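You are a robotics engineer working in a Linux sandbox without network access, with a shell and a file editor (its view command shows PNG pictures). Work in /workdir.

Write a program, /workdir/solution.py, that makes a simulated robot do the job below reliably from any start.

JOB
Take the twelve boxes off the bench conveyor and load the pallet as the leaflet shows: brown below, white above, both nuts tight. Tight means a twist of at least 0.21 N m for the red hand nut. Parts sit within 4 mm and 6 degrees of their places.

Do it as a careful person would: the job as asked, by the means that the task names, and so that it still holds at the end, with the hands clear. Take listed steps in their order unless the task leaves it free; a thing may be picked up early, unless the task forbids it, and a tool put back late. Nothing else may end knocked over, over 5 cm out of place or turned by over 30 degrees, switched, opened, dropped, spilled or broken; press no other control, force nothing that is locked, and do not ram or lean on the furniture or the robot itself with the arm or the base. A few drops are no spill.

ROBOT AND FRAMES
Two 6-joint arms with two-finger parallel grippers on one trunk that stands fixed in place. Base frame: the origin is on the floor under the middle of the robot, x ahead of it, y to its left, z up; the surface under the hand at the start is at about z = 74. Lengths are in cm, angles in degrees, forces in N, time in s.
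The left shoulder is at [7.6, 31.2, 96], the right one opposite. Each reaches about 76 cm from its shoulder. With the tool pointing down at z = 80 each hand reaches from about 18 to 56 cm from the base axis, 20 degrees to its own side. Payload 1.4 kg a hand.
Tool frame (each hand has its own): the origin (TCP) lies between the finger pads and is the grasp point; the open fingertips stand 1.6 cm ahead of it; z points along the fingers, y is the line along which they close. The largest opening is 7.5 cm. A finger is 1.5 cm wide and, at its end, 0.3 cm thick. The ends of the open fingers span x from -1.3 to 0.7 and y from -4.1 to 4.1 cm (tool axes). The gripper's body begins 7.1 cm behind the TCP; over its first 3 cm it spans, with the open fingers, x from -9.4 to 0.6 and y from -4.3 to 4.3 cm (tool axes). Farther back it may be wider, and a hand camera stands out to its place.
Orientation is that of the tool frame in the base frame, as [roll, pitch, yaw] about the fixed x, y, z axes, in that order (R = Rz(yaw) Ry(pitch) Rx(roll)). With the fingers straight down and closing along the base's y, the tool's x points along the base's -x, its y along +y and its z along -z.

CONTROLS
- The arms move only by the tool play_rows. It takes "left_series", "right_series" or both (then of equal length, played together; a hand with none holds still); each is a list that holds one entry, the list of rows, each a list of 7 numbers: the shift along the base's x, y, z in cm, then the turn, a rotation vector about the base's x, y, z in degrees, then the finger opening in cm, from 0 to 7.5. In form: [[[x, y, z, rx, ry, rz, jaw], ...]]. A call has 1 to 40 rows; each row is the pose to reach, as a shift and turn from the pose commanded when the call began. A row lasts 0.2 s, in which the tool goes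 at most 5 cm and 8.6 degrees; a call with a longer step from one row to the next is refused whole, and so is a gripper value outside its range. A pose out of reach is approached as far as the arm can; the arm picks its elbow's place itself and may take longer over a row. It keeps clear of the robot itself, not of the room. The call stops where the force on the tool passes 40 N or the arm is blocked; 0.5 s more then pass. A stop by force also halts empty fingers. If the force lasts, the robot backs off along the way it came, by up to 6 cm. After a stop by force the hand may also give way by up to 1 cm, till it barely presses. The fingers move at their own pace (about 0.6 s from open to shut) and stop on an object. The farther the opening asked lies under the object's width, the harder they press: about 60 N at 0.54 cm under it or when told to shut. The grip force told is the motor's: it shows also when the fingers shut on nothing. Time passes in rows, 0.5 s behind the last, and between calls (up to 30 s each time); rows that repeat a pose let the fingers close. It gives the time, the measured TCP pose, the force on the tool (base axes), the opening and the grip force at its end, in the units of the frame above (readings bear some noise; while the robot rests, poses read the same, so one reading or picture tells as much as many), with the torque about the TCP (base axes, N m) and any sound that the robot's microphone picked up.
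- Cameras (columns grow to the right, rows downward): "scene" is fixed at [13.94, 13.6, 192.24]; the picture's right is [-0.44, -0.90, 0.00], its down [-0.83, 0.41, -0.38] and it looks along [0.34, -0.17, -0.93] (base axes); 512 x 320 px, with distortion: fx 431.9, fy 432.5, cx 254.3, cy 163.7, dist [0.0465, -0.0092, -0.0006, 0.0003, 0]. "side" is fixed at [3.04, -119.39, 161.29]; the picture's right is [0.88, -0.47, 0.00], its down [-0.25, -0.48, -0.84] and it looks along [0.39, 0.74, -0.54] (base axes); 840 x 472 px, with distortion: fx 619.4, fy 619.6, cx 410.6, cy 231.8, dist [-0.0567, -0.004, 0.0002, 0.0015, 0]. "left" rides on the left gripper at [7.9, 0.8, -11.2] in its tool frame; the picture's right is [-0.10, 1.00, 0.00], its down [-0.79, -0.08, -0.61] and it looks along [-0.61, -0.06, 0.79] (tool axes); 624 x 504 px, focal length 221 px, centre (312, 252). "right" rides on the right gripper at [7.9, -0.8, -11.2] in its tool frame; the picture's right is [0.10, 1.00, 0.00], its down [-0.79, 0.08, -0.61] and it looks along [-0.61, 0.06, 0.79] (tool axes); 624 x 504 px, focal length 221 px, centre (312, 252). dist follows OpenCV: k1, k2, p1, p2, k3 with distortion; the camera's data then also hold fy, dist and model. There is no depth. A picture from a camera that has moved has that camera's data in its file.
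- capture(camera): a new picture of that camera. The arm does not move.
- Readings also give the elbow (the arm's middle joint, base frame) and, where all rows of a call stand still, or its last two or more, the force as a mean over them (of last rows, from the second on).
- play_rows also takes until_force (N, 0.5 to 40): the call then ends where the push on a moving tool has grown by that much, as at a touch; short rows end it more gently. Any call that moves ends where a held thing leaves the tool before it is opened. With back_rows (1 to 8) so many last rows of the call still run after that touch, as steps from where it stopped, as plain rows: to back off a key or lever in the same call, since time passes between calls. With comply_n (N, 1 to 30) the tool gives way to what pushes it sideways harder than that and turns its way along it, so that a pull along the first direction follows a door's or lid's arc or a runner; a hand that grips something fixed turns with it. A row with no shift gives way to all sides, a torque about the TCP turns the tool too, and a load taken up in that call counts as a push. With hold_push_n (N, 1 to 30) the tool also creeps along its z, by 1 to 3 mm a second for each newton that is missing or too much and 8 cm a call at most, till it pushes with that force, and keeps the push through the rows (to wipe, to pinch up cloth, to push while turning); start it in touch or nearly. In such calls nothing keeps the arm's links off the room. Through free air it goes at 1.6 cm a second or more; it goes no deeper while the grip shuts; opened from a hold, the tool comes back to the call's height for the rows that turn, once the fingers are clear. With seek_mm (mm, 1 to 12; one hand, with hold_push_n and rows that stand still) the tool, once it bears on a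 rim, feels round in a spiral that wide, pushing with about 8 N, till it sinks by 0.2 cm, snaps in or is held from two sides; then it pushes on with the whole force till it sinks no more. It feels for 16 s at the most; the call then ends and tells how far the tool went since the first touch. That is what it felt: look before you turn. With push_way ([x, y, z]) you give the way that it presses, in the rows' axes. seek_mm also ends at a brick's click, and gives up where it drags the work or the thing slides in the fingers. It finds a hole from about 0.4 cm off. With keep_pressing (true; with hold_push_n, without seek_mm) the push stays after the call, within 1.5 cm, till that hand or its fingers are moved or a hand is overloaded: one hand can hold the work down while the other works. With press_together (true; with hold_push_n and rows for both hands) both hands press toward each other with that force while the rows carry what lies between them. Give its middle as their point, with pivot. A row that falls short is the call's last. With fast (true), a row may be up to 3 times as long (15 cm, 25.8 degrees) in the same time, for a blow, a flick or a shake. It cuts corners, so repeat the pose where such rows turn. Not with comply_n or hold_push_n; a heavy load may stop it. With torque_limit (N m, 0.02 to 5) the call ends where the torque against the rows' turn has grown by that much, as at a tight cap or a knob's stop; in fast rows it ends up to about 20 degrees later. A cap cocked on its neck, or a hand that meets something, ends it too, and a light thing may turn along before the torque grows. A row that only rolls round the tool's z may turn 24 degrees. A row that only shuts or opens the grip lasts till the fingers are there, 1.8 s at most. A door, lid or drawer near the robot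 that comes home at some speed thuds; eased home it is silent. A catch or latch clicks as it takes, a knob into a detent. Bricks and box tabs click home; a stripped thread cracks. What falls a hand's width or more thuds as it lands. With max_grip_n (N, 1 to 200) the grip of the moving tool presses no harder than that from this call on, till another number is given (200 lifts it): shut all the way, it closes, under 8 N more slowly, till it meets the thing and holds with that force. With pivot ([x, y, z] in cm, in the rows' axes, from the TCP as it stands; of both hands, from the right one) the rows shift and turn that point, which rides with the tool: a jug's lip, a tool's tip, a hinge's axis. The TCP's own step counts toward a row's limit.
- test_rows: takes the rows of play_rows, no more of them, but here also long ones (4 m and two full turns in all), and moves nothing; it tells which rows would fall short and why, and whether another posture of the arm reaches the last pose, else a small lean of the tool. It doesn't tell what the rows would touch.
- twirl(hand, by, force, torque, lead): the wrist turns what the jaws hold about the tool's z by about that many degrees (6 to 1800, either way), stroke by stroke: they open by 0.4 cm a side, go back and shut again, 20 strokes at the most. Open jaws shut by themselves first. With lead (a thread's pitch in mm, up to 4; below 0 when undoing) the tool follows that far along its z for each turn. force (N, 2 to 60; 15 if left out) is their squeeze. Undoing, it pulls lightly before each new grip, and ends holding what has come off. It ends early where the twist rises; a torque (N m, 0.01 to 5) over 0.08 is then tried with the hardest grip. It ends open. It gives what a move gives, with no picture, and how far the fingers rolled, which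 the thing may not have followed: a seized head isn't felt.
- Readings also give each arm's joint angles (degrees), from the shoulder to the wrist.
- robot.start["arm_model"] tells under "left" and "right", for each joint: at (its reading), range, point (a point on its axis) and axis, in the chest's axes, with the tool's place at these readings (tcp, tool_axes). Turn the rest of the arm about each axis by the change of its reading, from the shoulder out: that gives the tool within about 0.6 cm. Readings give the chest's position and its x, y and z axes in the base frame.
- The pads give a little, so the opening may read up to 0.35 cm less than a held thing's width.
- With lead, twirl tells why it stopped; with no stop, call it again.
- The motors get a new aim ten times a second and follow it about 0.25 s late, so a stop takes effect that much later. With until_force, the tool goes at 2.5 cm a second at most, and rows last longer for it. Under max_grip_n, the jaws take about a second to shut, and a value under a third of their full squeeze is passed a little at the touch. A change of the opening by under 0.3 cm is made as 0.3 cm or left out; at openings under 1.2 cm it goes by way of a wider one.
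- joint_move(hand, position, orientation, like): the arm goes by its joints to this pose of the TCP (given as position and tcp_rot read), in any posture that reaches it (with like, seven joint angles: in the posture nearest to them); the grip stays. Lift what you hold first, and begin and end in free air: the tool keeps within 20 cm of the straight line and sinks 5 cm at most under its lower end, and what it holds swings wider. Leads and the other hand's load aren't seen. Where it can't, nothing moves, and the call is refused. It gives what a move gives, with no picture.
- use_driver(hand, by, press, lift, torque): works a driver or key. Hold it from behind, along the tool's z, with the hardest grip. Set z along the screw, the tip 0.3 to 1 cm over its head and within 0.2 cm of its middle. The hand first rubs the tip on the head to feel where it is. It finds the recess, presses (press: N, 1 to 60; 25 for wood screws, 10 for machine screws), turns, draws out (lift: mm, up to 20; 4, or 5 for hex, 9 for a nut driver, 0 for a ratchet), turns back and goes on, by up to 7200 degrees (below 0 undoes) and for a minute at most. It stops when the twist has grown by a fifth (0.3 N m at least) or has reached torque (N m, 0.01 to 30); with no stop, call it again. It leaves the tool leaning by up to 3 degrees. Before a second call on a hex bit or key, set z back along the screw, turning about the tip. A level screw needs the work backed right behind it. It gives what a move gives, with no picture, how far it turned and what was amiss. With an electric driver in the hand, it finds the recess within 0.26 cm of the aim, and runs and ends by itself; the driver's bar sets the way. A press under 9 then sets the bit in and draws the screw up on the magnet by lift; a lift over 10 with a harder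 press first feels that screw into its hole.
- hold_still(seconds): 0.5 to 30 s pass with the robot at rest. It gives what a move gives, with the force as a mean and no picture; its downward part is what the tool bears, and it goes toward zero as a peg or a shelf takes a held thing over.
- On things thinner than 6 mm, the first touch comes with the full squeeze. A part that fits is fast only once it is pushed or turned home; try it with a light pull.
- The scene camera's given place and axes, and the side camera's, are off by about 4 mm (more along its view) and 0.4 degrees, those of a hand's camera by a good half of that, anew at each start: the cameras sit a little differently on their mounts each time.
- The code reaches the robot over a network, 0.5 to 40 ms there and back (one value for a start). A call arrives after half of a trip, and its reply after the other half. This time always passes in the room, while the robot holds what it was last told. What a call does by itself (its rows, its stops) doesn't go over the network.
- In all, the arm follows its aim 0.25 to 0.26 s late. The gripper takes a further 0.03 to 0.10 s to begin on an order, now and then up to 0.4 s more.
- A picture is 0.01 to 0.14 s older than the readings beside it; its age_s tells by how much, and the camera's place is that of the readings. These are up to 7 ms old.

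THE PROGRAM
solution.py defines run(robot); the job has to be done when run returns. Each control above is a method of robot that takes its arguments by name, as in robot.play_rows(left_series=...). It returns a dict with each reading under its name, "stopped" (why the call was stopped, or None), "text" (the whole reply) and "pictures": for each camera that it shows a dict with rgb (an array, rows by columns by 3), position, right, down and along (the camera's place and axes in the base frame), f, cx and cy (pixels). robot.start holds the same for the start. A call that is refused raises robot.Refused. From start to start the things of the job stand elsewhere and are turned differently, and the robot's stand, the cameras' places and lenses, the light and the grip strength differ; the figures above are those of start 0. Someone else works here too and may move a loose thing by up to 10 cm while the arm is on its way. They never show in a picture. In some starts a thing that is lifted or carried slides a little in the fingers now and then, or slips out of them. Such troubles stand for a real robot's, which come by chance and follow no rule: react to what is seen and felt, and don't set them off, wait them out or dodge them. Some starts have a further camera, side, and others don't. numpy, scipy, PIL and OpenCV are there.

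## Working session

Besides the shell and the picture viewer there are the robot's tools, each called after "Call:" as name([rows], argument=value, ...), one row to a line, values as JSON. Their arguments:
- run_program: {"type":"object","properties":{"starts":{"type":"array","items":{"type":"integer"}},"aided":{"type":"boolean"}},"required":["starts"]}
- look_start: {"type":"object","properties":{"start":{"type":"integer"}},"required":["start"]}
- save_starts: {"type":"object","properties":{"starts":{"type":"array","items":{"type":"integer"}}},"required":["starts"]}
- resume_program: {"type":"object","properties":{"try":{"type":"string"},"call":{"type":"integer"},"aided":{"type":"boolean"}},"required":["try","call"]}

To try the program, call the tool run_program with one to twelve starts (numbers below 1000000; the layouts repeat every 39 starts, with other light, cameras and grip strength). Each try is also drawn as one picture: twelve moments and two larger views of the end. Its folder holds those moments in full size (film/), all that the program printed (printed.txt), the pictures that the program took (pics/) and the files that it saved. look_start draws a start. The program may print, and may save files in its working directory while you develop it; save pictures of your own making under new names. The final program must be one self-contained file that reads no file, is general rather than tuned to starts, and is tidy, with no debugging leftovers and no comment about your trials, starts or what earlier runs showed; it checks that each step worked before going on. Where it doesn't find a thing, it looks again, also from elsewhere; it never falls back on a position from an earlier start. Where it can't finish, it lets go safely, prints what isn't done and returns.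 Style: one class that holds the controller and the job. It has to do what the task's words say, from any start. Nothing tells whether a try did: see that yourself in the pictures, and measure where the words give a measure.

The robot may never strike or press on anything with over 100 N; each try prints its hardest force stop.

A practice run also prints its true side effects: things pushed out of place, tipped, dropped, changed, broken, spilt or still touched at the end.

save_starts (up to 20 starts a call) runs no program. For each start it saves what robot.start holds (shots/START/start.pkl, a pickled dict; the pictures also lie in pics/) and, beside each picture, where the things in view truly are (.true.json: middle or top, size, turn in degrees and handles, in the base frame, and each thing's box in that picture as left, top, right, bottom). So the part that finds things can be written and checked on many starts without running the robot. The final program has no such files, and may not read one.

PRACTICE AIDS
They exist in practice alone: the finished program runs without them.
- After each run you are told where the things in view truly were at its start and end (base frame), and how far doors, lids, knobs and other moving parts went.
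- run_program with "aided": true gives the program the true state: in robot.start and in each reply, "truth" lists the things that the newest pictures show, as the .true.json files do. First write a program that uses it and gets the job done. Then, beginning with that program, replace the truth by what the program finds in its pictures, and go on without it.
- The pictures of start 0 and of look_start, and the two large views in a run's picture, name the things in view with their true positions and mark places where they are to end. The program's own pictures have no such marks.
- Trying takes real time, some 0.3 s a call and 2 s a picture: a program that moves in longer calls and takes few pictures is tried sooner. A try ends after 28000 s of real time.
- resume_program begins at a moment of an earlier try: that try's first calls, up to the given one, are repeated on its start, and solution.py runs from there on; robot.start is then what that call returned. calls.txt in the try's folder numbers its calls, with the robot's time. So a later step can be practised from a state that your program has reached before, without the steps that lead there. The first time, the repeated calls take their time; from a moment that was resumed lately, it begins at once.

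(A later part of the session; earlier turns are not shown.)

```bash
cd /workdir/src; cat p6_plan.py p8_pallet.py p8a_nuts.py; cat ../w/dev.py; cat devtail.py
```

```text
    # ---- planning grips

    def grips(self, name, T):
        """Ways to grip a part in the pose T: tool poses in its frame, with their widths and costs."""
        kind, options = kind_of(name), {}
        size = np.array(HANDLE.get(kind, SIZE[kind]))
        floor = SOLIDS[kind][0][5] if kind in HANDLE else 0
        upright = (T @ CUBE_TURNS)[:, 2, 2]
        for frame in CUBE_TURNS[upright > upright.max() - 1e-6]:
            length, width, height = size @ np.abs(frame[:3, :3])
            if width > (2 if kind in HANDLE else 6):
                continue
            for yaw, along, tilt, depth in product(range(0, 90, 15 if kind == "nut" else 90),
                                                   (0, -1.2, 1.2, -2.4, 2.4, -3.5, 3.5), TILTS, (0.9, 1.7)):
                lowest = floor + 0.3 + 0.82 * np.cos(np.radians(tilt)) + 0.78 * abs(np.sin(np.radians(tilt)))
                level = max(height - depth, lowest)
                if abs(along) <= max(0, length / 2 - 1.5):
                    cost = (tilt / 25) ** 2 + (along / (0.8 if kind in HANDLE else 1.8)) ** 2 + 3 * (1.7 - depth)
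                    options[frame.tobytes(), yaw, along, tilt, level] = (
                        frame, yaw, along, level - height / 2, tilt, width, cost)
        frame, yaw, along, level, tilt, width, cost = map(np.array, zip(*options.values()))
        pinch = shift(z=size[2] / 2) @ frame @ spin(z=yaw) @ shift(along, 0, level)
        return Record(tools=pinch @ spin(y=tilt) @ DOWN @ shift(z=-PINCH), width=width, cost=cost)

    def stances(self, hand, tools, raised, width, solids):
        """Cost of working at each tool pose, coming from the raised one, and the best opening there."""
        joints, effort = self.reach_for(hand, np.stack([tools, raised]))
        cost, opening = np.full(len(tools), np.inf), np.zeros(len(tools))
        for size, slack in product(np.unique(width), (0.6, 1.3, 2.2)):
            k = np.flatnonzero(np.isfinite(effort.sum(0)) & (width == size))
            if len(k) and size + slack <= FULL_OPENING:
                gap = clearance(*self.arm_spheres(hand, joints[:, k], size + slack), solids).min(0)
                total = effort[:, k].mean(0) + 12 * np.exp(-gap / 0.3) + 8 * np.exp(-slack / 0.6)
                better = (total < cost[k]) & (gap > (-0.7 if self.load(hand) else -0.3))
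                cost[k[better]], opening[k[better]] = total[better], size + slack
        for T in self.balked:
            cost += 4 * (norm((tools - T)[:, :3] * (2.5, 2.5, 2.5, 0.15), axis=(1, 2)) < 1)
        return cost, opening

    def pick_costs(self, hand, name, grips, T, without=()):
        """For each grip: the cost of taking the part from the pose T, and the best pitch and opening.

        A pitched tool reaches farther; the part rights itself between the fingers as they close.
        """
        kind, rows = kind_of(name), []
        solids = self.solids([name, *without], [(kind, T)] if kind in HANDLE else [])
        for pitch in (0, -7, 7, -14, 14, -20, 20, -26, 26, -32, 32)[:11 if name in BOXES or kind in HANDLE else 3]:
            raise_by = 1.6 * abs(np.radians(pitch)) * (kind in HANDLE)
            tools = shift(z=raise_by) @ pitched(T @ grips.tools, pitch)
            width = grips.width + abs(np.radians(pitch)) * (2.5 if kind in HANDLE else 3.7)
            cost, opening = self.stances(hand, tools, backed(tools, HOVER), width, solids)
            rows.append((cost + (pitch / 7) ** 2 + 2 * (pitch != 0), opening, inverse(T) @ tools))
        cost, opening, approach = map(np.array, zip(*rows))
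        best = cost.argmin(0), np.arange(cost.shape[1])
        return cost[best] + grips.cost, approach[best], opening[best]

    def place_costs(self, hand, name, grips, seat):
        """For each grip: the cost of putting the part in a seat, and the best turn of it and opening."""
        turns, extra = symmetries(kind_of(name)), 0
        if name in BOXES:    # it may go in leaning a little, lower edge first
            lean = np.repeat((0, -4, 4, -8, 8, -12, 12), len(turns))
            turns = shift(z=np.radians(np.abs(lean)) * BOX[1] / 2) @ spin(x=lean) @ np.tile(turns, (7, 1, 1))
            extra = (np.abs(lean) + (lean / 3) ** 2)[:, None]
        T, solids = self.world(seat.parent) @ seat.local, self.solids([name])
        tools = (T @ turns[:, None] @ grips.tools).reshape(-1, 4, 4)
        raised = shift(z=0 if self.parent[name] == hand else seat.entry + 1.5) @ tools
        cost, opening = self.stances(hand, tools, raised, np.tile(grips.width, len(turns)), solids)
        if name in POSTS:    # it is better if the camera sees the foot go in
            sight = np.linspace(T[:3, 3] + (0, 0, seat.entry + 1), carry(tools, CAMERA_PLACE[None])[:, 0], 12, axis=1)
            cost += 4 * (clearance(sight, 0, solids) < 0.2)
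        cost = cost.reshape(len(turns), -1) + extra
        best = cost.argmin(0), np.arange(cost.shape[1])
        return cost[best], turns[best[0]], opening.reshape(cost.shape)[best]

    def best_move(self, name, seat, T=None, without=()):
        """The easiest way for one hand to take a part (from the pose T, if given) to a seat."""
        T = self.world(name) if T is None else T
        grips, moves = self.grips(name, T), []
        for hand in SIDE:
            cost, approach, opening = self.pick_costs(hand, name, grips, T, without)
            k = np.flatnonzero(np.isfinite(cost))
            if seat and len(k):
                cost[k] += self.place_costs(hand, name, Record(tools=grips.tools[k], width=grips.width[k]), seat)[0]
            k = cost.argmin()
            moves.append(Record(cost=cost[k], hand=hand, name=name, seat=seat, grip=grips.tools[k],
                                width=grips.width[k], approach=approach[k], opening=opening[k]))
        return min(moves, key=lambda move: move.cost)

    def free_spots(self, name, attitude, keep_clear=()):
        """Poses on the bench or the belt where a part could be set down, with the same side up as in attitude."""
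        hull, attitude = hull_points(kind_of(name)), pose(levelled(attitude)[:3, :3])
        attitude = spin(z=-heading(attitude[:3, int(abs(attitude[2, 0]) > 0.5)])) @ attitude
        points = carry(attitude, hull)
        attitude = shift(*-points.mean(0)[:2], -points[:, 2].min()) @ attitude
        x, y, yaw = self.random.uniform(-0.5, 0.5, (3, 4000)) * np.c_[[*BENCH_SIZE, 360]]
        lanes = shift(*np.meshgrid(np.arange(-16.5, 10, 1.5), (-6.1, 6.1)), BELT).reshape(-1, 4, 4) @ spin(z=90)
        spots = np.vstack([self.world("bench") @ shift(x, y) @ spin(z=yaw), self.world("conveyor") @ lanes]) @ attitude
        points = carry(spots, hull)
        on_bench = (np.abs(carry(inverse(self.world("bench")), points)[..., :2]) < np.array(BENCH_SIZE) / 2 - 1.5)
        spots, points = spots[on_bench.all((1, 2))], points[on_bench.all((1, 2))]
        free = clearance(points + (0, 0, 1.2), 0, self.solids([name])) > 0.8
        return spots[free & (clearance(points, 0, self.solids([name, "bench", "conveyor"], keep_clear)) > 1.5)]

    def move_aside(self, name, seat=None, keep_clear=(), attitude=None):
        """The easiest move of a part to a free spot, from which it can go on to the seat."""
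        T = self.world(name)
        attitude = T if attitude is None else attitude
        first, second = self.grips(name, T), self.grips(name, attitude)
        spots, coming, going = self.free_spots(name, attitude, keep_clear), [], []
        for hand in SIDE:
            come, go = (self.reach_for(hand, shift(z=HOVER) @ spots[:, None] @ g.tools)[1] for g in (first, second))
            coming.append((come + self.pick_costs(hand, name, first, T)[0]).min(1))
            going.append((go + second.cost + (self.place_costs(hand, name, second, seat)[0] if seat else 0)).min(1))
        bound, best = np.min(coming, 0) + np.min(going, 0), Record(cost=np.inf)
        for _ in range(12):
            if bound.min(initial=np.inf) + 2 >= best.cost:
                break
            spot = spots[bound.argmin()]
            move = self.best_move(name, Record(parent=None, local=spot, entry=0))
            if move.cost < best.cost:
                move.cost += self.best_move(name, seat, spot).cost
                best = cheapest([best, move])
            bound[norm(spots[:, :3, 3] - spot[:3, 3], axis=1) < 1.4] = np.inf
        return best

    def halfway(self, name, seat):
        """The best first of several moves to a seat. A box that lies on its side is first stood on an end."""
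        T, stages, moves = self.world(name), [(np.eye(4), seat, 1)], []
        if (T @ symmetries(kind_of(name)))[:, 2, 2].max() < 0.7:
            stages.append((T, None, 5))
            if name in BOXES and abs(T[2, 0]) < 0.7:
                stages += [(spin(y=turn), None, 3) for turn in (-90, 90)]
        for attitude, goal, detours in stages:
            moves.append(self.move_aside(name, goal, attitude=attitude))
            moves[-1].cost += detours * DETOUR
        return cheapest(moves)

    def next_move(self, names, seat):
        """What to do next to get one of these parts into a seat: go there, go halfway, or make room."""
        best = cheapest([self.best_move(name, seat) for name in names])
        if best.cost < DETOUR + 10:
            return best
        pick = cheapest([self.best_move(name, None) for name in names])
        if pick.cost + DETOUR < best.cost:
            best = cheapest([best, self.halfway(pick.name, seat)])
        loose = [other for other in self.parts if other in BOXES + POSTS + NUTS and self.parent[other] is None]
        for name, other in product(names, loose):
            T = self.world(name)
            if other != name and pick.cost > DETOUR and norm(self.world(other)[:3, 3] - T[:3, 3]) < 14:
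                if self.best_move(name, None, without=[other]).cost + DETOUR / 2 < pick.cost:
                    around = [(kind_of(name), shift(x) @ T) for x in (-9, -6, -3, 0)]
                    clearing = self.move_aside(other, keep_clear=around)
                    if np.isfinite(clearing.cost):
                        return clearing
        if np.isinf(best.cost):
            raise RuntimeError(f"no arm can bring {names[0]} to its place")
        return best


    # ---- shifting the pallet

    def haul(self, holds, costs, width, motion):
        """Slide the pallet. holds are tool poses on it; the fingers pinch a width there, or else push."""
        T, others, options = self.world("pallet"), self.solids(["pallet"]), []
        ends, overshot = (moved(T, share * motion) @ holds for share in (1, 1 + 1.5 / norm(motion[:3]).clip(1)))
        for hand in SIDE:
            cost, opening = self.stances(hand, T @ holds, backed(T @ holds, HOVER), width + 0 * costs, self.solids())
            cost += costs + self.stances(hand, ends, overshot, width + 0 * costs, others)[0]
            options.append((cost.min(), hand, holds[cost.argmin()], opening[cost.argmin()]))
        cost, hand, hold, opening = min(options)
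        say('HAUL', hand, motion, 'cost', cost, hold[:3, 3], hold[:3, 2], hold[:3, 1], opening)  # DEV
        if np.isinf(cost):
            raise RuntimeError("no arm can get at the pallet")
        if not self.come_over(hand, "pallet", hold, opening if width else 0):
            return
        T = self.world("pallet")
        self.reach_down(hand, T @ hold)
        if width:
            self.close_on(hand, "pallet", width, GRIP_FORCE["pallet"])
        self.doubt("pallet", HAULED)
        relief = 0
        for share in np.linspace(0.1, 1.2, 12).clip(0, 1):    # each step makes up for what the joints gave
            before = self.world(hand)
            reply = self.glide(hand, shift(z=relief) @ moved(T, share * motion) @ hold, pace=2)
            if not width:    # a pushing arm sags, and would press the pallet onto the bench
                relief = np.clip(0.15 * reply[hand + "_wrist_force"][2], 0, 0.9)
            self.local["pallet"] = shift(*difference(before, self.world(hand))[:2]) @ self.local["pallet"]
            say('  haul', share, difference(moved(T, share * motion) @ hold, self.world(hand)), reply[hand + '_wrist_force'], self.opening[hand])  # DEV
        self.trim[hand] = np.zeros(6)
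        self.let_go(hand, opening)
        self.take_stock()
        say('  hauled', difference(T, self.world("pallet")))  # DEV

    def draw_up_pallet(self):
        """Draw the empty pallet up by a corner socket, if its far side is hard to reach."""
        holds = np.array([shift(*socket, DECK + 0.7) @ spin(z=yaw) @ spin(x=pitch) @ spin(y=tilt) @ FINGERTIPS_DOWN
                          for socket, yaw, pitch, tilt in product(SOCKETS, (0, 180), range(-36, 37, 4), (-8, 0, 8))])
        motions = np.array([(-x, 0, 0, 0, 0, turn) for x in np.arange(0, 14, 0.5) for turn in (0, -4, 4, -9, 9)])
        for _ in range(6):
            T = self.world("pallet")
            goals = moved(T, motions)
            gaps = clearance(carry(goals, hull_points("pallet")), 0, self.solids(["pallet", "bench"] + NUTS))
            sockets = carry(inverse(self.world("trunk")) @ goals, np.c_[SOCKETS, np.zeros(4)])
            beyond = sockets[..., 0].max(1) - EASY_REACH
            askew = np.interp(np.abs(difference(self.home, goals)[:, 5]), (10, 23, 40), (0, 1, 40))
            cost = beyond.clip(0) + askew + np.abs(motions) @ np.full(6, 0.15) + 1.2 * motions.any(1)
            k = np.where(gaps >= min(gaps[0], 1.5), cost, np.inf).argmin()
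            if k == 0:
                return
            lane = [("pallet", shift(0, y) @ P) for P in (T, shift(-3) @ goals[k]) for y in (-2, 2)]
            in_the_way = [name for name in NUTS
                          if clearance(self.world(name)[None, :3, 3], NUT[0] / 2, self.solids(self.parts, lane)) < 0.5]
            if in_the_way:
                self.carry_out(self.move_aside(in_the_way[0], keep_clear=lane))
            else:
                self.haul(holds, 40 * (1 + holds[:, 2, 2]), 2.6, motions[k])

    def push_back_pallet(self):
        """Push the loaded pallet back to where it stood, low down on its front."""
        spots = [(-9, 0, 1.2)] + [(-8.4, y, 4.2) for y in (-5, -2.4, 2.4, 5)]    # a runner; the boxes, above the rack
        holds = np.array([spin(z=side) @ shift(*spot) @ spin(z=yaw) @ spin(y=-lean) @ spin(z=roll) @ FINGERTIPS_DOWN
                          for side, spot, yaw, lean, roll in
                          product((-90, 90), spots, range(-30, 31, 15), range(30, 61, 5), (-90, -70, 70, 90))])
        tips = (holds @ shift(z=FINGER[0][0]))[:, :3, 3]
        for _ in range(6):
            T = self.world("pallet")
            way = difference(T, self.home)
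            distance = norm(way[:2])
            if distance < 3.8 or way[0] < 0.7 * distance:
                return
            # A push off the middle turns it back as well.
            lever = np.cross(tips @ T[:3, :3].T, way[:3])[:, 2] / distance
            costs = 1.5 * np.abs(lever - np.clip(way[5] / 3, -5, 5)) - 12 * holds[:, 2, 2]
            self.haul(holds, costs, 0, way * (1, 1, 0, 0, 0, 0) * min(distance + 1, 8) / distance)
        raise RuntimeError("the pallet does not slide back")

    # ---- tightening

    def best_stroke(self, name, seat):
        """The easiest way to turn a nut: the hand, and its poses along one stroke in the pallet's frame."""
        strokes, yaws = [], -np.arange(0, 360, 7.5)
        for hand, tilt in product(SIDE, range(-40, 1, 4)):
            holds = seat.local @ spin(z=yaws) @ shift(z=1.45 - tilt / 120) @ spin(y=tilt) @ DOWN @ shift(z=-PINCH)
            tools = self.world("pallet") @ holds
            cost, _ = self.stances(hand, tools, shift(z=1) @ tools, np.full(len(yaws), NUT[0]), self.solids([name]))
            for first, count in product(range(len(yaws)), (6, 12, 18, 24)):
                k = (first + np.arange(count + 1)) % len(yaws)
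                strokes.append(Record(cost=cost[k].max() + 120 / count + (tilt / 14) ** 2, hand=hand, holds=holds[k]))
        stroke = cheapest(strokes)
        say('STROKE', name, stroke.hand, stroke.cost, len(stroke.holds), stroke.holds[0, :3, 2])  # DEV
        if np.isinf(stroke.cost):
            raise RuntimeError(f"no arm can turn {name}")
        return stroke

    def turn_once(self, hand, name, tools, snug):
        """Grip a nut, turn it through the tool poses or till it is tight, and go back. Tells angle and twist."""
        self.close_on(hand, name, NUT[0], FULL_GRIP)
        done = twist = 0
        while done < len(tools) - 1 and twist < TIGHT:
            ahead = tools[done + 1:done + (2 if snug or twist > SNUG else 5)]
            reply = self.glide(hand, *shift(z=-0.2) @ ahead, pace=2, free=False)
            done += len(ahead)
            lag = difference(tools[done], self.world(hand))[5]
            twist = (WRIST_STIFFNESS * lag + reply[hand + "_torque"][2]) / 2
            say('  turn', done, difference(tools[done], self.world(hand)), np.array(reply[hand + "_torque"]), twist, self.opening[hand])  # DEV
        self.glide(hand, self.world(hand), jaw=NUT[0] + 2.2, hold=1, free=False)
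        self.glide(hand, *tools[done::-1], pace=2, hold=1)
        return abs(difference(tools[0], tools[1])[5]) * done, twist

    def tighten(self, rod):
        """Run the nut on a rod down and tighten it. It is done when a fresh grip at once meets that twist again."""
        def off_seat(nut):
            return (inverse(self.world("pallet") @ seat.local) @ self.world(nut))[:3, 3]

        seat = Record(parent="pallet", local=shift(*rod, NUT_LEVEL))
        name = min(NUTS, key=lambda nut: norm(off_seat(nut)))
        stroke = self.best_stroke(name, seat)
        hand, turned, angle, twists = stroke.hand, 0, 0, [0]
        self.come_over(hand, "pallet", stroke.holds[0], NUT[0] + 2.2)
        self.reach_down(hand, self.world("pallet") @ stroke.holds[0])
        while min(twists[-2:]) < TIGHT or angle > 50:
            if turned > 9 * 360:
                raise RuntimeError(f"{name} does not get tight")
            angle, twist = self.turn_once(hand, name, self.world("pallet") @ stroke.holds, twists[-1] > SNUG)
            turned += angle
            twists.append(twist)
            self.doubt(name, (0.02, 0.02, angle / 1500, 0.5, 0.5, 0))
            if turned % 360 < angle or twist >= TIGHT:
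                self.confirm(self.look(hand), "pallet")
                say('  height', turned, off_seat(name))  # DEV
        self.glide(hand, backed(self.world(hand), HOVER), hold=1)
        if off_seat(name)[2] > 0.7 * THREAD_RUN:
            raise RuntimeError(f"{name} sticks above the lid")
        print(f"{name} holds a twist of {twists[-1]:.2f} N m")
import sys,glob,pickle,time,json,types
import numpy as np,cv2
np.set_printoptions(precision=2,suppress=True,linewidth=200)
from view import sheet,zoom,pics,load
S=types.ModuleType('sol')
open('/tmp/sol_all.py','w').write(''.join(open(f).read() for f in sorted(glob.glob('/workdir/src/p[0-9]*.py'))))
exec(compile(open('/tmp/sol_all.py').read(),'/tmp/sol_all.py','exec'),S.__dict__)
globals().update({k:v for k,v in S.__dict__.items() if not k.startswith('__')})
class Still:
    class Refused(Exception): pass
    def __init__(s,start): s.start=start;s.pics=start.get('pictures')
    def capture(s,camera): return dict(pictures=s.pics)
def truth(s): return list({(t['name'],tuple(t['centre'])):t for f in glob.glob(f'/workdir/shots/{s}/pics/000_*.true.json') for t in json.load(open(f))['things']}.values())
def overlay(view,k=1.5,gamma=.7):
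    im=(255*(cv2.resize(view.rgb,None,fx=k,fy=k,interpolation=cv2.INTER_CUBIC).clip(0,255)/255)**gamma).astype(np.uint8)
    m=cv2.resize(view.clear.astype(np.uint8),None,fx=k,fy=k);im[cv2.morphologyEx(m,cv2.MORPH_GRADIENT,np.ones((2,2)))>0]=(0,0,255)
    for n,(c,a,col,uv,w) in getattr(view,'fit',{}).items():
        for p,x in zip(uv,w): cv2.circle(im,tuple(np.rint((p*k+(k-1)/2)*16).astype(int).tolist()),12,(0,255,0) if x>.4 else (255,0,255),-1,cv2.LINE_AA,4)
    return im
def fits(v): return ' '.join(f"{n.replace(' box ','').replace(' ','')}:{c}/{a:.2f}/{col:.2f}".replace('0.','.') for n,(c,a,col,_,_) in getattr(v,'fit',{}).items())
def runlog(d):
    f=open(glob.glob(f'/workdir/runs/{d}/log.pkl')[0],'rb');out=[];back=None
    while 1:
        try: e=pickle.load(f)
        except (EOFError,pickle.UnpicklingError): return out
        if isinstance(e,list): return e
        if 'state' in e: back=e['state'].setdefault('backdrop',back)
        out.append(e)
def shots(d): return [e for e in runlog(d) if e['kind']=='pic']
def picture(e): return {e['cam']:dict(e['pic'],rgb=cv2.imdecode(e['pic']['rgb'],1))}
def restore(e):
    import copy
    L=PalletLoader.__new__(PalletLoader);L.__dict__.update(dict(backdrop=None,misses=Counter(),balked=[])|copy.deepcopy(e["state"]));L.robot=Still(dict(pictures=picture(e)))
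    if "trunk" not in L.local: L.put("trunk",np.eye(4),0)
    return L


import pickle as _pk, time as _time, copy as _copy, traceback as _tb
np.set_printoptions(precision=2, suppress=True, linewidth=200)
import resource as _rs
class _Log:
    f = None
    def append(s, e):
        s.f = s.f or open('log.pkl', 'wb'); _pk.dump(e, s.f); s.f.flush()
class _Txt:
    f = None
    def append(s, e):
        s.f = s.f or open('log.txt', 'w'); s.f.write(e + '\n'); s.f.flush()
LOG, TXT, NOW = _Log(), _Txt(), dict(t=0, n=0, reply=None, back=None, rss=0)
def say(*a): TXT.append(f"{NOW['t']:.0f} #{NOW['n']} " + ' '.join(str(np.round(x, 2)) if isinstance(x, (float, np.ndarray)) else str(x) for x in a))
_print = print
def print(*a): say('PRINT', *a); _print(f"{NOW['t']:.0f}s", *a)
class Spy:
    def __init__(s, robot): s.r, s.start, s.Refused = robot, robot.start, robot.Refused; NOW['reply'] = robot.start; NOW['t'] = robot.start.get('time', 0)
    def __getattr__(s, name):
        def call(**kw):
            rss = _rs.getrusage(0).ru_maxrss // 1024
            if rss > NOW['rss'] + 30: NOW['rss'] = rss; say('RSS', rss)
            r = getattr(s.r, name)(**kw); NOW['n'] += 1
            if name == 'capture':
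                st = {k: v for k, v in vars(s.owner).items() if k != 'robot'}
                if st['backdrop'] is NOW['back']: del st['backdrop']
                NOW['back'] = s.owner.backdrop
                p = dict(r['pictures'][kw['camera']]); p['rgb'] = cv2.imencode('.png', p['rgb'][:340])[1]
                LOG.append(dict(kind='pic', cam=kw['camera'], pic=p, state=st, truth=r.get('truth'), t=NOW['t'], n=NOW['n']))
            else:
                NOW['t'], NOW['reply'] = r['time'], r
                LOG.append(dict(kind='move', name=name, kw=kw, reply={k: v for k, v in r.items() if k != 'pictures'}, t=NOW['t'], n=NOW['n']))
                extra = [l for l in r['text'].split('\n') if not l.startswith(('time', 'left_', 'right_', 'chest')) and 'joints allow' not in l and 'stops so far' not in l]
                if extra: say('ROBOT', extra)
            return r
        return call
def dev_run(robot, job):
    spy = Spy(robot); L = spy.owner = PalletLoader(spy); t0 = _time.time()
    try: job(L)
    except Exception as e: print(repr(e), [(f.name, f.lineno) for f in _tb.extract_tb(e.__traceback__)][2:])
    _print('wall', round(_time.time() - t0), 'cpu', round(_time.process_time()), 'MB', _rs.getrusage(0).ru_maxrss // 1024)
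def run(robot): dev_run(robot, job)
```

```bash
cd /workdir/src; cat p2_parts.py; cat build.sh; cat x5.py drop.py; cat ../w/rq.py
```

```text
# ------------------------------------------------------------------------------------------ parts
# A part's frame lies in the middle of its foot, with x along its length and z up.

BENCH_TOP = 74.0
BOX, POST, NUT = (10, 3.6, 5.4), (1.6, 1.6, 11.3), (3.08, 3.08, 1.65)
SIZE = {"brown": BOX, "white": BOX, "post": POST, "nut": NUT,
        "pallet": (28.4, 16.4, 2.05), "plate": (23.5, 16.05, 0.32), "lid": (28.45, 16.45, 0.33)}
HANDLE = {"plate": (1.1, 5.5, 3.4), "lid": (7.05, 1.3, 2.7)}
DECK, POCKET_DEPTH, SOCKET_DEPTH, ROD_TOP, BELT = 2.05, 0.57, 1.6, 15.55, 5.0
PLATE_LEVEL, LID_LEVEL, NUT_LEVEL = 7.55, 13.53, 13.9
THREAD_RUN = 0.72    # a nut that is dropped on a rod rests this far above the lid
POCKETS = [(u, v) for v in (5.61, 0, -5.61) for u in (-6.17, 6.17)]
SOCKETS = [(u, v) for v in (6.61, -6.61) for u in (-12.94, 12.94)]
RODS = [(0, 5.61), (0, -5.61)]
RACK_SLOTS = [(0, v) for v in (7.8, 2.6, -2.6, -7.8)]
# What belongs to the bench, as seen from the post rack that is bolted to it.
FURNITURE = {"bench": (23.6, -6), "conveyor": (14.68, 27.6), "leaflet": (34.6, -16.1)}
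BENCH_SIZE, BELT_SIZE = (63, 115), (40, 24.3)

PAINTS = {
    "void": (105, 105, 102), "bench": (148, 119, 88), "pallet": (58, 58, 59), "plate": (78, 148, 105),
    "lid": (71, 107, 175), "post": (235, 195, 55), "nut": (175, 48, 53), "brass": (190, 150, 80),
    "bore": (38, 26, 8), "brown": (164, 133, 99), "brown tape": (140, 98, 56), "white": (202, 200, 200),
    "white tape": (180, 183, 190), "steel": (110, 97, 92), "thread": (290, 285, 280), "belt": (112, 110, 112),
    "alloy": (135, 133, 135), "motor": (55, 58, 80), "card": (170, 168, 160), "hole": (100, 82, 70),
    "label": (190, 190, 190)}
SHADE = 0.5    # brightness of an upright face, as against a level one
GLARE = {"nut": 100}    # how much white a highlight may add to a glossy paint
# Paints that mirror, or often lie in shadow.
ANY_COLOUR = ["void", "brown tape", "white tape", "steel", "thread", "brass", "bore", "hole", "belt", "bench", "card"]


def rectangle(x, y, a, b, z):
    return vector(x + a / 2 * np.array([-1, 1, 1, -1]), y + b / 2 * np.array([-1, -1, 1, 1]), z)


def circle(x, y, radius, z, corners=12):
    angles = np.arange(corners) * 2 * np.pi / corners
    radius *= 2 / (1 + np.cos(np.pi / corners))
    return vector(x + radius * np.cos(angles), y + radius * np.sin(angles), z)


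def loft(lower, upper, paint):
    """Faces (corners, paint) of the solid between two outlines: top, bottom, then the sides."""
    sides = [np.array([lower[i - 1], lower[i], upper[i], upper[i - 1]]) for i in range(len(lower))]
    return [(corners, paint) for corners in [upper, lower[::-1]] + sides]


def block(x, y, a, b, low, high, paint):
    return loft(rectangle(x, y, a, b, low), rectangle(x, y, a, b, high), paint)


def cylinder(x, y, radius, low, high, paint, corners=8):
    return loft(circle(x, y, radius, low, corners), circle(x, y, radius, high, corners), paint)


def fence(x, y, a, b, low, high, wall, chamfer, paint):
    """Faces of a wall round an a x b opening, chamfered on the inside."""
    outlines = [rectangle(x, y, a + 2 * out, b + 2 * out, z) for out, z in
                ((wall, low), (wall, high), (chamfer, high), (0, high - chamfer), (0, low))]
    return [face for lower, upper in zip(outlines, outlines[1:]) for face in loft(lower, upper, paint)[2:]]


def mesh(faces):
    """Faces packed for drawing. Those of one paint in one plane, or round one cylinder, form a surface."""
    normals = np.array([np.cross(corners, np.roll(corners, -1, 0)).sum(0) for corners, _ in faces])
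    normals /= norm(normals, axis=1, keepdims=True)
    offsets = np.array([corners[0] @ n for (corners, _), n in zip(faces, normals)])
    surfaces = {}
    planes = np.c_[normals, offsets].round(2)
    planes[[paint in ("steel", "thread", "nut") for _, paint in faces] & (planes[:, 2] == 0)] = 0
    surface = [surfaces.setdefault((paint, *plane), len(surfaces)) for (_, paint), plane in zip(faces, planes)]
    return Record(points=np.vstack([corners for corners, _ in faces]), normals=normals, offsets=offsets,
                  first=np.cumsum([0] + [len(corners) for corners, _ in faces]), surface=surface,
                  paints=[s[0] for s in surfaces], facing=np.array([s[1:4] for s in surfaces]))


def body(kind):
    """The main solid of a part, by which it is searched for."""
    if kind == "rack":
        return [face for slot in RACK_SLOTS for face in block(*slot, *POST[:2], 0.5, 0.5 + POST[2], "post")]
    if kind == "nut":
        return cylinder(0, 0, NUT[0] / 2, 0, NUT[2], kind, 16)
    return block(0, 0, *SIZE[kind][:2], 1.5 if kind == "pallet" else 0, SIZE[kind][2], kind)


def build_meshes(pockets):
    faces = {kind: body(kind) for kind in SIZE}
    for kind in ("brown", "white"):
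        tape = block(0, 0, BOX[0] + 0.02, 1.4, BOX[2] - 2.05, BOX[2] + 0.01, kind + " tape")
        faces[kind] += [tape[0], tape[2], tape[4]]
    label = block(1.75, 0, 5.2, BOX[1] + 0.02, 0.93, 4.46, "label")[3][0]
    faces["brown"] += [(carry(spin(z=turn), label), "label") for turn in (0, 180)]
    for kind in ("pallet", "plate"):
        for pocket in pockets:
            faces[kind] += fence(*pocket, 10.33, 3.92, SIZE[kind][2], SIZE[kind][2] + POCKET_DEPTH, 0.38, 0.21, kind)
    for kind, (a, b, top) in HANDLE.items():
        faces[kind] += block(0, 0, a, b, SIZE[kind][2], top, kind)
        faces[kind] += [(circle(*rod, 0.55, SIZE[kind][2] + 0.01), "hole") for rod in RODS]
    for u in (-12.8, 0, 12.8):
        faces["pallet"] += block(u, 0, 2.8, 16.3, 0, 1.5, "pallet")
    for socket in SOCKETS:
        faces["pallet"] += fence(*socket, 1.72, 1.72, DECK, DECK + SOCKET_DEPTH, 0.28, 0.11, "pallet")
    for rod in RODS:
        faces["pallet"] += cylinder(*rod, 0.38, DECK, ROD_TOP - 2.05, "steel")
        faces["pallet"] += cylinder(*rod, 0.38, ROD_TOP - 2.05, ROD_TOP, "thread")
    faces["nut"] += [(circle(0, 0, 0.66, NUT[2] + 0.01), "brass"), (circle(0, 0, 0.45, NUT[2] + 0.02), "bore")]
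    faces["rack"] = block(0, 0, 3.2, 21.6, 0, 0.4, "pallet")
    for slot in RACK_SLOTS:
        faces["rack"] += fence(*slot, 1.7, 1.7, 0.4, 2.12, 0.45, 0.11, "pallet")
    faces["conveyor"] = block(0, 0, 42.4, BELT_SIZE[1], 1, BELT, "belt")
    for solid, paint in zip(SOLIDS["conveyor"][1:], ("alloy", "alloy", "alloy", "steel", "alloy", "motor")):
        faces["conveyor"] += block(*solid, paint)
    faces["bench"] = [(rectangle(0, 0, *BENCH_SIZE, 0), "bench")]
    faces["leaflet"] = [(np.array([(0, 21, 0), (0, -21, 0), (14.8, -21, 26.3), (14.8, 21, 26.3)]), "card")]
    return {kind: mesh(kind_faces) for kind, kind_faces in faces.items()}


# Blocks (x, y, length, width, bottom, top) that the arms keep clear of.
SOLIDS = {kind: [(0, 0, a, b, 0, c)] for kind, (a, b, c) in SIZE.items()}
SOLIDS["pallet"] += [(0, 0, 23.4, 15.9, 0, DECK + POCKET_DEPTH)] + [(*rod, 0.7, 0.7, 0, ROD_TOP) for rod in RODS]
SOLIDS["pallet"] += [(*socket, 2.28, 2.28, 0, DECK + SOCKET_DEPTH) for socket in SOCKETS]
SOLIDS["plate"] = [(0, 0, *SIZE["plate"][:2], 0, 0.9), (0, 0, *HANDLE["plate"][:2], 0, HANDLE["plate"][2])]
SOLIDS["lid"] += [(0, 0, *HANDLE["lid"][:2], 0, HANDLE["lid"][2])]
SOLIDS["rack"] = [(0, 0, 3.2, 21.6, 0, 0.4), (0, 0, 2.6, 18.2, 0, 2.12)]
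SOLIDS["conveyor"] = [(0, 0, 43.4, 27.2, 0, BELT), (0, 12.88, 43.4, 1.44, 0.5, 5.2), (0, -12.88, 43.4, 1.44, 0.5, 5.2),
                      (-20, 0, 0.3, 27.2, BELT, 7.4), (0, 0, 40, 0.3, BELT, 6.44),
                      (25.2, 10.6, 6.6, 6.4, 0, 7), (25, 0, 5, 15, 1, 6)]
SOLIDS["bench"] = [(0, 0, BENCH_SIZE[0], 3 * BENCH_SIZE[1], -20, 0)]
SOLIDS["leaflet"] = [(10 + 1.12 * k, 0, 20, 42, 0, 2 * k + 2) for k in range(13)]
SOLIDS["trunk"] = [(0, 0, 32.6, 90, 60, 85.3), (0, 0, 23.5, 70, 60, 98), (0, 0, 24, 24, 0, 170)]
MESHES, FAR_MESHES = build_meshes(POCKETS), build_meshes([])    # from afar the pockets do not show


def clearance(points, radii, solids):
    """Smallest gap between spheres (along the last axis but one) and blocks; at most about 6 cm."""
    flat = np.ascontiguousarray(points.reshape(-1, 3).T, np.float32)
    middle, extent = (flat.max(1) + flat.min(1)) / 2, np.ptp(flat, axis=1) / 2
    gap = np.full(flat.shape[1], 10, np.float32)
    for R, p, half in solids:
        if (np.abs(R @ middle + p[:, 0]) - np.abs(R) @ extent - half[:, 0]).max() < 6:
            out = np.abs(R @ flat + p) - half
            gap = np.minimum(gap, np.sqrt((out.clip(0) ** 2).sum(0)) + np.minimum(out.max(0), 0))
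    return (gap.reshape(points.shape[:-1]) - radii).min(-1)


def hull_points(kind, spacing=1.3):
    """A grid of points on the outside of a part's main block."""
    a, b, c = SIZE[kind]
    axes = [np.linspace(-0.5, 0.5, int(length / spacing + 1.7)) for length in (a, b, c)]
    grid = vector(*np.meshgrid(*axes)).reshape(-1, 3)
    return (grid[np.abs(grid).max(1) == 0.5] + (0, 0, 0.5)) * (a, b, c)


#!/bin/sh
# build.sh [experiment.py]: dev build; build.sh final: clean build
cd /workdir/src
if [ "$1" = final ]; then cat p[0-9]*.py | grep -v '# DEV$' > ../solution.py; else cat p[0-9]*.py devtail.py ${1:-x_all.py} > ../solution.py; fi
python -c "import ast;ast.parse(open('/workdir/solution.py').read())" && wc -l ../solution.py
def dropper(L, plan, rows=(5, 13)):
    "practice only: let go of parts in mid-carry. plan: kind -> (probability, most)"
    rng = np.random.default_rng(int(abs(sum(L.robot.start['left_position'])) * 100)); done = Counter(); spy = L.robot; real = spy.play_rows; seen = set()
    def play_rows(**kw):
        hand = 'left' if 'left_series' in kw else 'right'; name = L.load(hand); S = np.array(kw[hand + '_series'][0])
        if not name or name in seen or norm(S[-1, :3]) < 12: return real(**kw)
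        seen.add(name); p, most = plan.get(kind_of(name), (0, 0))
        if done[kind_of(name)] >= most or rng.random() > p: return real(**kw)
        done[kind_of(name)] += 1; r = min(len(S), int(rng.integers(*rows))); S = S[:r]; S[-2:, 6] = min(7.5, L.opening[hand] + 1.5)
        reply = real(**{hand + '_series': [S.tolist()]}); say('DROP', name, r, reply[hand + '_position'])
        at = pose(Rotation.from_euler('xyz', reply[hand + '_tcp_rot'], degrees=True).as_matrix(), reply[hand + '_position'])
        row = np.r_[difference(moved(L.command[hand], S[-1, :6]), at), 0].tolist()
        return dict(real(**{hand + '_series': [[row] * 6]}), stopped='dropped for practice')
    spy.play_rows = play_rows
def job(L):
    dropper(L, dict(brown=(.5, 2), white=(.5, 2)))
    L.work(L.steps()[:5] + L.steps()[-1:]); L.snap('scene')
def dropper(L, plan, rows=(5, 13)):
    "practice only: let go of parts in mid-carry. plan: kind -> (probability, most)"
    rng = np.random.default_rng(int(abs(sum(L.robot.start['left_position'])) * 100)); done = Counter(); spy = L.robot; real = spy.play_rows; seen = set()
    def play_rows(**kw):
        hand = 'left' if 'left_series' in kw else 'right'; name = L.load(hand); S = np.array(kw[hand + '_series'][0])
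        if not name or name in seen or norm(S[-1, :3]) < 12: return real(**kw)
        seen.add(name); p, most = plan.get(kind_of(name), (0, 0))
        if done[kind_of(name)] >= most or rng.random() > p: return real(**kw)
        done[kind_of(name)] += 1; r = min(len(S), int(rng.integers(*rows))); S = S[:r]; S[-2:, 6] = min(7.5, L.opening[hand] + 1.5)
        reply = real(**{hand + '_series': [S.tolist()]}); say('DROP', name, r, reply[hand + '_position'])
        at = pose(Rotation.from_euler('xyz', reply[hand + '_tcp_rot'], degrees=True).as_matrix(), reply[hand + '_position'])
        row = np.r_[difference(moved(L.command[hand], S[-1, :6]), at), 0].tolist()
        return dict(real(**{hand + '_series': [[row] * 6]}), stopped='dropped for practice')
    spy.play_rows = play_rows
# rq.py RUN:n ... replay pictures of several runs
from dev import *
S.say=lambda *a:0
ims=[];lab=[]
for a in sys.argv[1:]:
    d,n=a.split(':');e=[e for e in shots(d) if e['n']<=int(n)][-1]
    L=restore(e);v=L.snap(e['cam']);r=L.track(v);print(a,e['cam'],fits(v)[:230]);ims.append(overlay(v,1));lab.append(a)
sheet(ims,3 if len(ims)>4 else 2,labels=lab)
```

```bash
cd /workdir; ls runs | awk -F_ '{print $1}' | sort | uniq -c | tail -12 | tr '\n' ' '; echo; grep -h "REFIT" runs/02[2-6]_*/log.txt | wc -l; grep -h " look " runs/02[2-6]_*/log.txt | wc -l; for f in runs/02[2346]_*/log.txt; do grep -B4 "REFIT" $f | grep -E "look|REFIT" | sed "s|^|${f:5:12} |" | cut -c1-150; done | head -90
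```

```text
      5 015       4 016       1 017       1 018       1 019       1 020       1 021       1 022       6 023      10 024       8 025      10 026 
223
2860
022_start4/l 860 #491   look {'nut 2': [70.0, 0.48]} bad []
022_start4/l 860 #491   REFIT nut 2 0.49 [-0.03  0.04 -0.02  1.19  1.26  4.79]
022_start4/l 1060 #615   look {'nut 2': [70.0, 0.44]} bad []
022_start4/l 1060 #615   REFIT nut 2 0.6 [ -0.02  -0.28   0.16  -0.25  -0.83 -10.25]
022_start4/l 1149 #670   look {'nut 2': [67.0, 0.46]} bad ['nut 1']
022_start4/l 1149 #670   REFIT nut 2 0.6 [-0.01 -0.19  0.03 -0.1  -0.    6.65]
023_start11/ 494 #267   look {'white box 4': [168.0, 0.37]} bad []
023_start11/ 494 #267   REFIT white box 4 0.37 [ 0.04 -0.02  0.04 -0.06  0.23 -0.  ]
023_start11/ 627 #340   look {'post 1': [77.0, 0.44]} bad []
023_start11/ 627 #340   REFIT post 1 0.49 [-0.02 -0.15  0.02 -0.87  0.08  0.33]
023_start16/ 298 #178   look {'brown box 5': [158.0, 0.04]} bad ['brown box 5', 'white box 6']
023_start16/ 298 #178   REFIT brown box 5 0.69 [2.92 0.81 0.01 1.09 0.66 0.51]
023_start16/ 512 #310   look {'post 1': [68.0, 0.6]} bad ['plate', 'rack']
023_start16/ 517 #315   look {'post 1': [35.0, 0.08]} bad ['plate', 'post 1']
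023_start16/ 517 #315   REFIT post 1 0.55 [  0.08  -1.35  -0.37 -12.94  -0.45   0.66]
023_start16/ 537 #325   look {'post 1': [83.0, 0.04]} bad ['plate', 'post 1']
023_start16/ 537 #325   REFIT post 1 0.4 [  8.81   4.76  -9.08  12.53 -48.43 -17.68]
023_start16/ 547 #327   look {'post 2': [52.0, 0.74]} bad ['rack']
023_start16/ 552 #331   look {'post 2': [32.0, 0.14]} bad ['rack', 'post 2']
023_start16/ 552 #331   REFIT post 2 0.62 [ -0.08  -2.25   0.44 -18.34   0.35   2.65]
023_start16/ 571 #340   look {'post 2': [87.0, 0.04]} bad ['plate', 'post 2']
023_start16/ 571 #340   REFIT post 2 0.55 [ 10.46  -0.15  -1.8   -0.48 -66.    -2.46]
023_start26/ 120 #69   look {'brown box 4': [149.0, 0.44]} bad []
023_start26/ 120 #69   REFIT brown box 4 0.56 [-0.43  0.2   0.23  1.88  4.61  0.32]
023_start26/ 133 #76   look {'brown box 4': [160.0, 0.69], 'pallet': [1601.0, 0.44]} bad ['conveyor']
023_start26/ 133 #76   REFIT pallet 0.53 [-0.04  0.02 -0.13  0.5   0.82 -0.32]
023_start26/ 447 #259   look {'brown box 5': [253.0, 0.0]} bad ['brown box 5']
023_start26/ 447 #259   REFIT brown box 5 0.5 [-4.99 -0.15 -0.04  0.89 -0.12  4.2 ]
023_start26/ 504 #286   look {'plate': [2692.0, 0.63]} bad []
023_start26/ 509 #288   look {'plate': [2652.0, 0.45], 'pallet': [208.0, 0.37]} bad []
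023_start26/ 509 #288   REFIT plate 0.65 [-0.22 -0.01  0.04  0.07 -1.53  0.06]
023_start26/ 749 #408   look {'post 1': [71.0, 0.47]} bad []
023_start26/ 758 #410   look {'post 1': [70.0, 0.45], 'pallet': [228.0, 0.43]} bad ['plate']
023_start26/ 758 #410   REFIT post 1 0.63 [ 0.44 -0.14 -0.53 -0.83 -4.21 -0.9 ]
023_start26/ 777 #421   look {'post 4': [67.0, 0.66]} bad []
023_start26/ 781 #425   look {'post 4': [51.0, 0.45]} bad ['plate']
023_start26/ 781 #425   REFIT post 4 0.57 [ 0.47  0.08 -0.68  0.61 -4.9   0.75]
023_start26/ 813 #441   look {'post 4': [50.0, 0.48]} bad []
023_start26/ 818 #443   look {'post 4': [53.0, 0.4], 'pallet': [238.0, 0.35]} bad ['plate']
023_start26/ 818 #443   REFIT post 4 0.6 [ 0.53 -0.04 -0.83 -0.09 -3.83 -0.27]
023_start26/ 872 #475   look {'post 3': [56.0, 0.54]} bad ['white box 1']
023_start26/ 877 #477   look {'post 3': [57.0, 0.43], 'pallet': [462.0, 0.45]} bad ['plate']
023_start26/ 877 #477   REFIT post 3 0.57 [-0.18  0.44 -0.48  5.38  1.1  -0.2 ]
023_start3/l 395 #220   look {'white box 6': [120.0, 0.3]} bad ['white box 6']
023_start3/l 395 #220   REFIT white box 6 0.56 [ 0.01  1.76  0.31  0.83  0.01 -0.65]
023_start3/l 408 #222   look {'white box 2': [124.0, 0.42]} bad []
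023_start3/l 408 #222   REFIT white box 2 0.42 [ 0.    0.01  0.   -0.18 -0.03  0.16]
023_start46/ 116 #72   look {'brown box 2': [126.0, 0.56], 'pallet': [1746.0, 0.4]} bad ['nut 2', 'post 3']
023_start46/ 116 #72   REFIT pallet 0.66 [-0.02 -0.2   0.    0.02  0.   -0.2 ]
023_start46/ 457 #267   look {'brown box 4': [259.0, 0.62]} bad []
023_start46/ 464 #274   look {'brown box 4': [152.0, 0.46]} bad []
023_start46/ 464 #274   REFIT brown box 4 0.64 [-0.78  0.02 -0.19  0.32  9.01  0.13]
023_start46/ 479 #281   look {'brown box 4': [236.0, 0.04]} bad ['brown box 4']
023_start46/ 479 #281   REFIT brown box 4 0.5 [ 0.55 -0.24 -0.02 -0.27  0.32 -0.38]
023_start46/ 518 #300   look {'brown box 1': [129.0, 0.6], 'brown box 2': [101.0, 0.55], 'brown box 3': [111.0, 0.63], 'brown box 4': [203.0, 0.71], '
023_start46/ 518 #300   REFIT brown box 5 0.43 [ 0.05  0.02  0.02 -0.03 -0.61 -0.01]
023_start46/ 902 #516   look {'post 2': [71.0, 0.48]} bad []
023_start46/ 912 #518   look {'post 2': [79.0, 0.37], 'pallet': [126.0, 0.46]} bad ['plate', 'white box 1']
023_start46/ 912 #518   REFIT post 2 0.6 [ 0.32  0.05 -0.3  -0.   -3.69  1.  ]
023_start46/ 924 #527   look {'post 4': [50.0, 0.71]} bad []
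023_start46/ 928 #531   look {'post 4': [44.0, 0.42]} bad []
023_start46/ 928 #531   REFIT post 4 0.59 [ 0.32  0.04 -0.58  0.34 -2.77  0.59]
023_start51/ 374 #212   look {'plate': [2544.0, 0.4]} bad []
023_start51/ 374 #212   REFIT plate 0.64 [-0.16 -0.01 -0.01 -0.    0.06 -0.01]
023_start51/ 722 #397   look {'post 4': [57.0, 0.72]} bad []
023_start51/ 727 #401   look {'post 4': [50.0, 0.41]} bad []
023_start51/ 727 #401   REFIT post 4 0.56 [ 0.42  0.05 -0.61  0.36 -3.7   0.41]
023_start51/ 736 #403   look {'post 4': [52.0, 0.33], 'pallet': [228.0, 0.46]} bad ['plate', 'post 4']
023_start51/ 736 #403   REFIT post 4 0.47 [ 0.24 -0.1  -0.46 -0.83  2.79 -1.06]
023_start51/ 746 #410   look {'post 4': [68.0, 0.14]} bad ['plate', 'post 4']
023_start51/ 746 #410   REFIT post 4 0.71 [-2.37 -0.15  0.    0.02  0.11 -0.35]
023_start51/ 787 #429   look {'post 2': [63.0, 0.45]} bad ['white box 1']
023_start51/ 787 #429   REFIT post 2 0.47 [-0.02 -0.15  0.1  -1.81  0.2   0.05]
023_start51/ 796 #433   look {'post 2': [55.0, 0.72]} bad []
023_start51/ 799 #435   look {'post 2': [57.0, 0.42], 'pallet': [447.0, 0.45]} bad ['plate']
023_start51/ 799 #435   REFIT post 2 0.55 [ 0.03 -0.37 -0.41 -4.09 -0.   -0.11]
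023_start51/ 827 #450   look {'post 3': [14.0, 0.67]} bad []
023_start51/ 836 #452   look {'post 3': [12.0, 0.43], 'pallet': [87.0, 0.55]} bad []
023_start51/ 836 #452   REFIT post 3 0.57 [-0.09 -0.18  0.1  -1.11  1.81  0.94]
024_start1/l 444 #240   look {'white box 6': [179.0, 0.47]} bad []
024_start1/l 444 #240   REFIT white box 6 0.65 [ 0.29  0.06  0.02  0.65 -2.97 -0.25]
024_start13/ 145 #82   look {'brown box 4': [126.0, 0.58], 'pallet': [1739.0, 0.37]} bad ['white box 2']
024_start13/ 145 #82   REFIT pallet 0.68 [ 0.05 -0.19 -0.03 -0.05  0.19 -0.14]
024_start13/ 349 #199   look {'brown box 2': [164.0, 0.4]} bad []
024_start13/ 349 #199   REFIT brown box 2 0.72 [ 0.98 -0.02  0.01  0.02  1.33  0.13]
024_start17/ 126 #64   look {'brown box 1': [118.0, 0.72], 'pallet': [1660.0, 0.3]} bad ['pallet', 'post 4']
024_start17/ 126 #64   REFIT pallet 0.61 [ 0.01 -0.35 -0.02  0.14  0.28 -0.52]
024_start17/ 339 #185   look {'brown box 2': [216.0, 0.29]} bad ['brown box 2']
024_start17/ 339 #185   REFIT brown box 2 0.62 [ 0.69 -0.13 -0.03  0.01  0.15  0.24]
024_start17/ 420 #227   look {'plate': [2553.0, 0.41]} bad []
```

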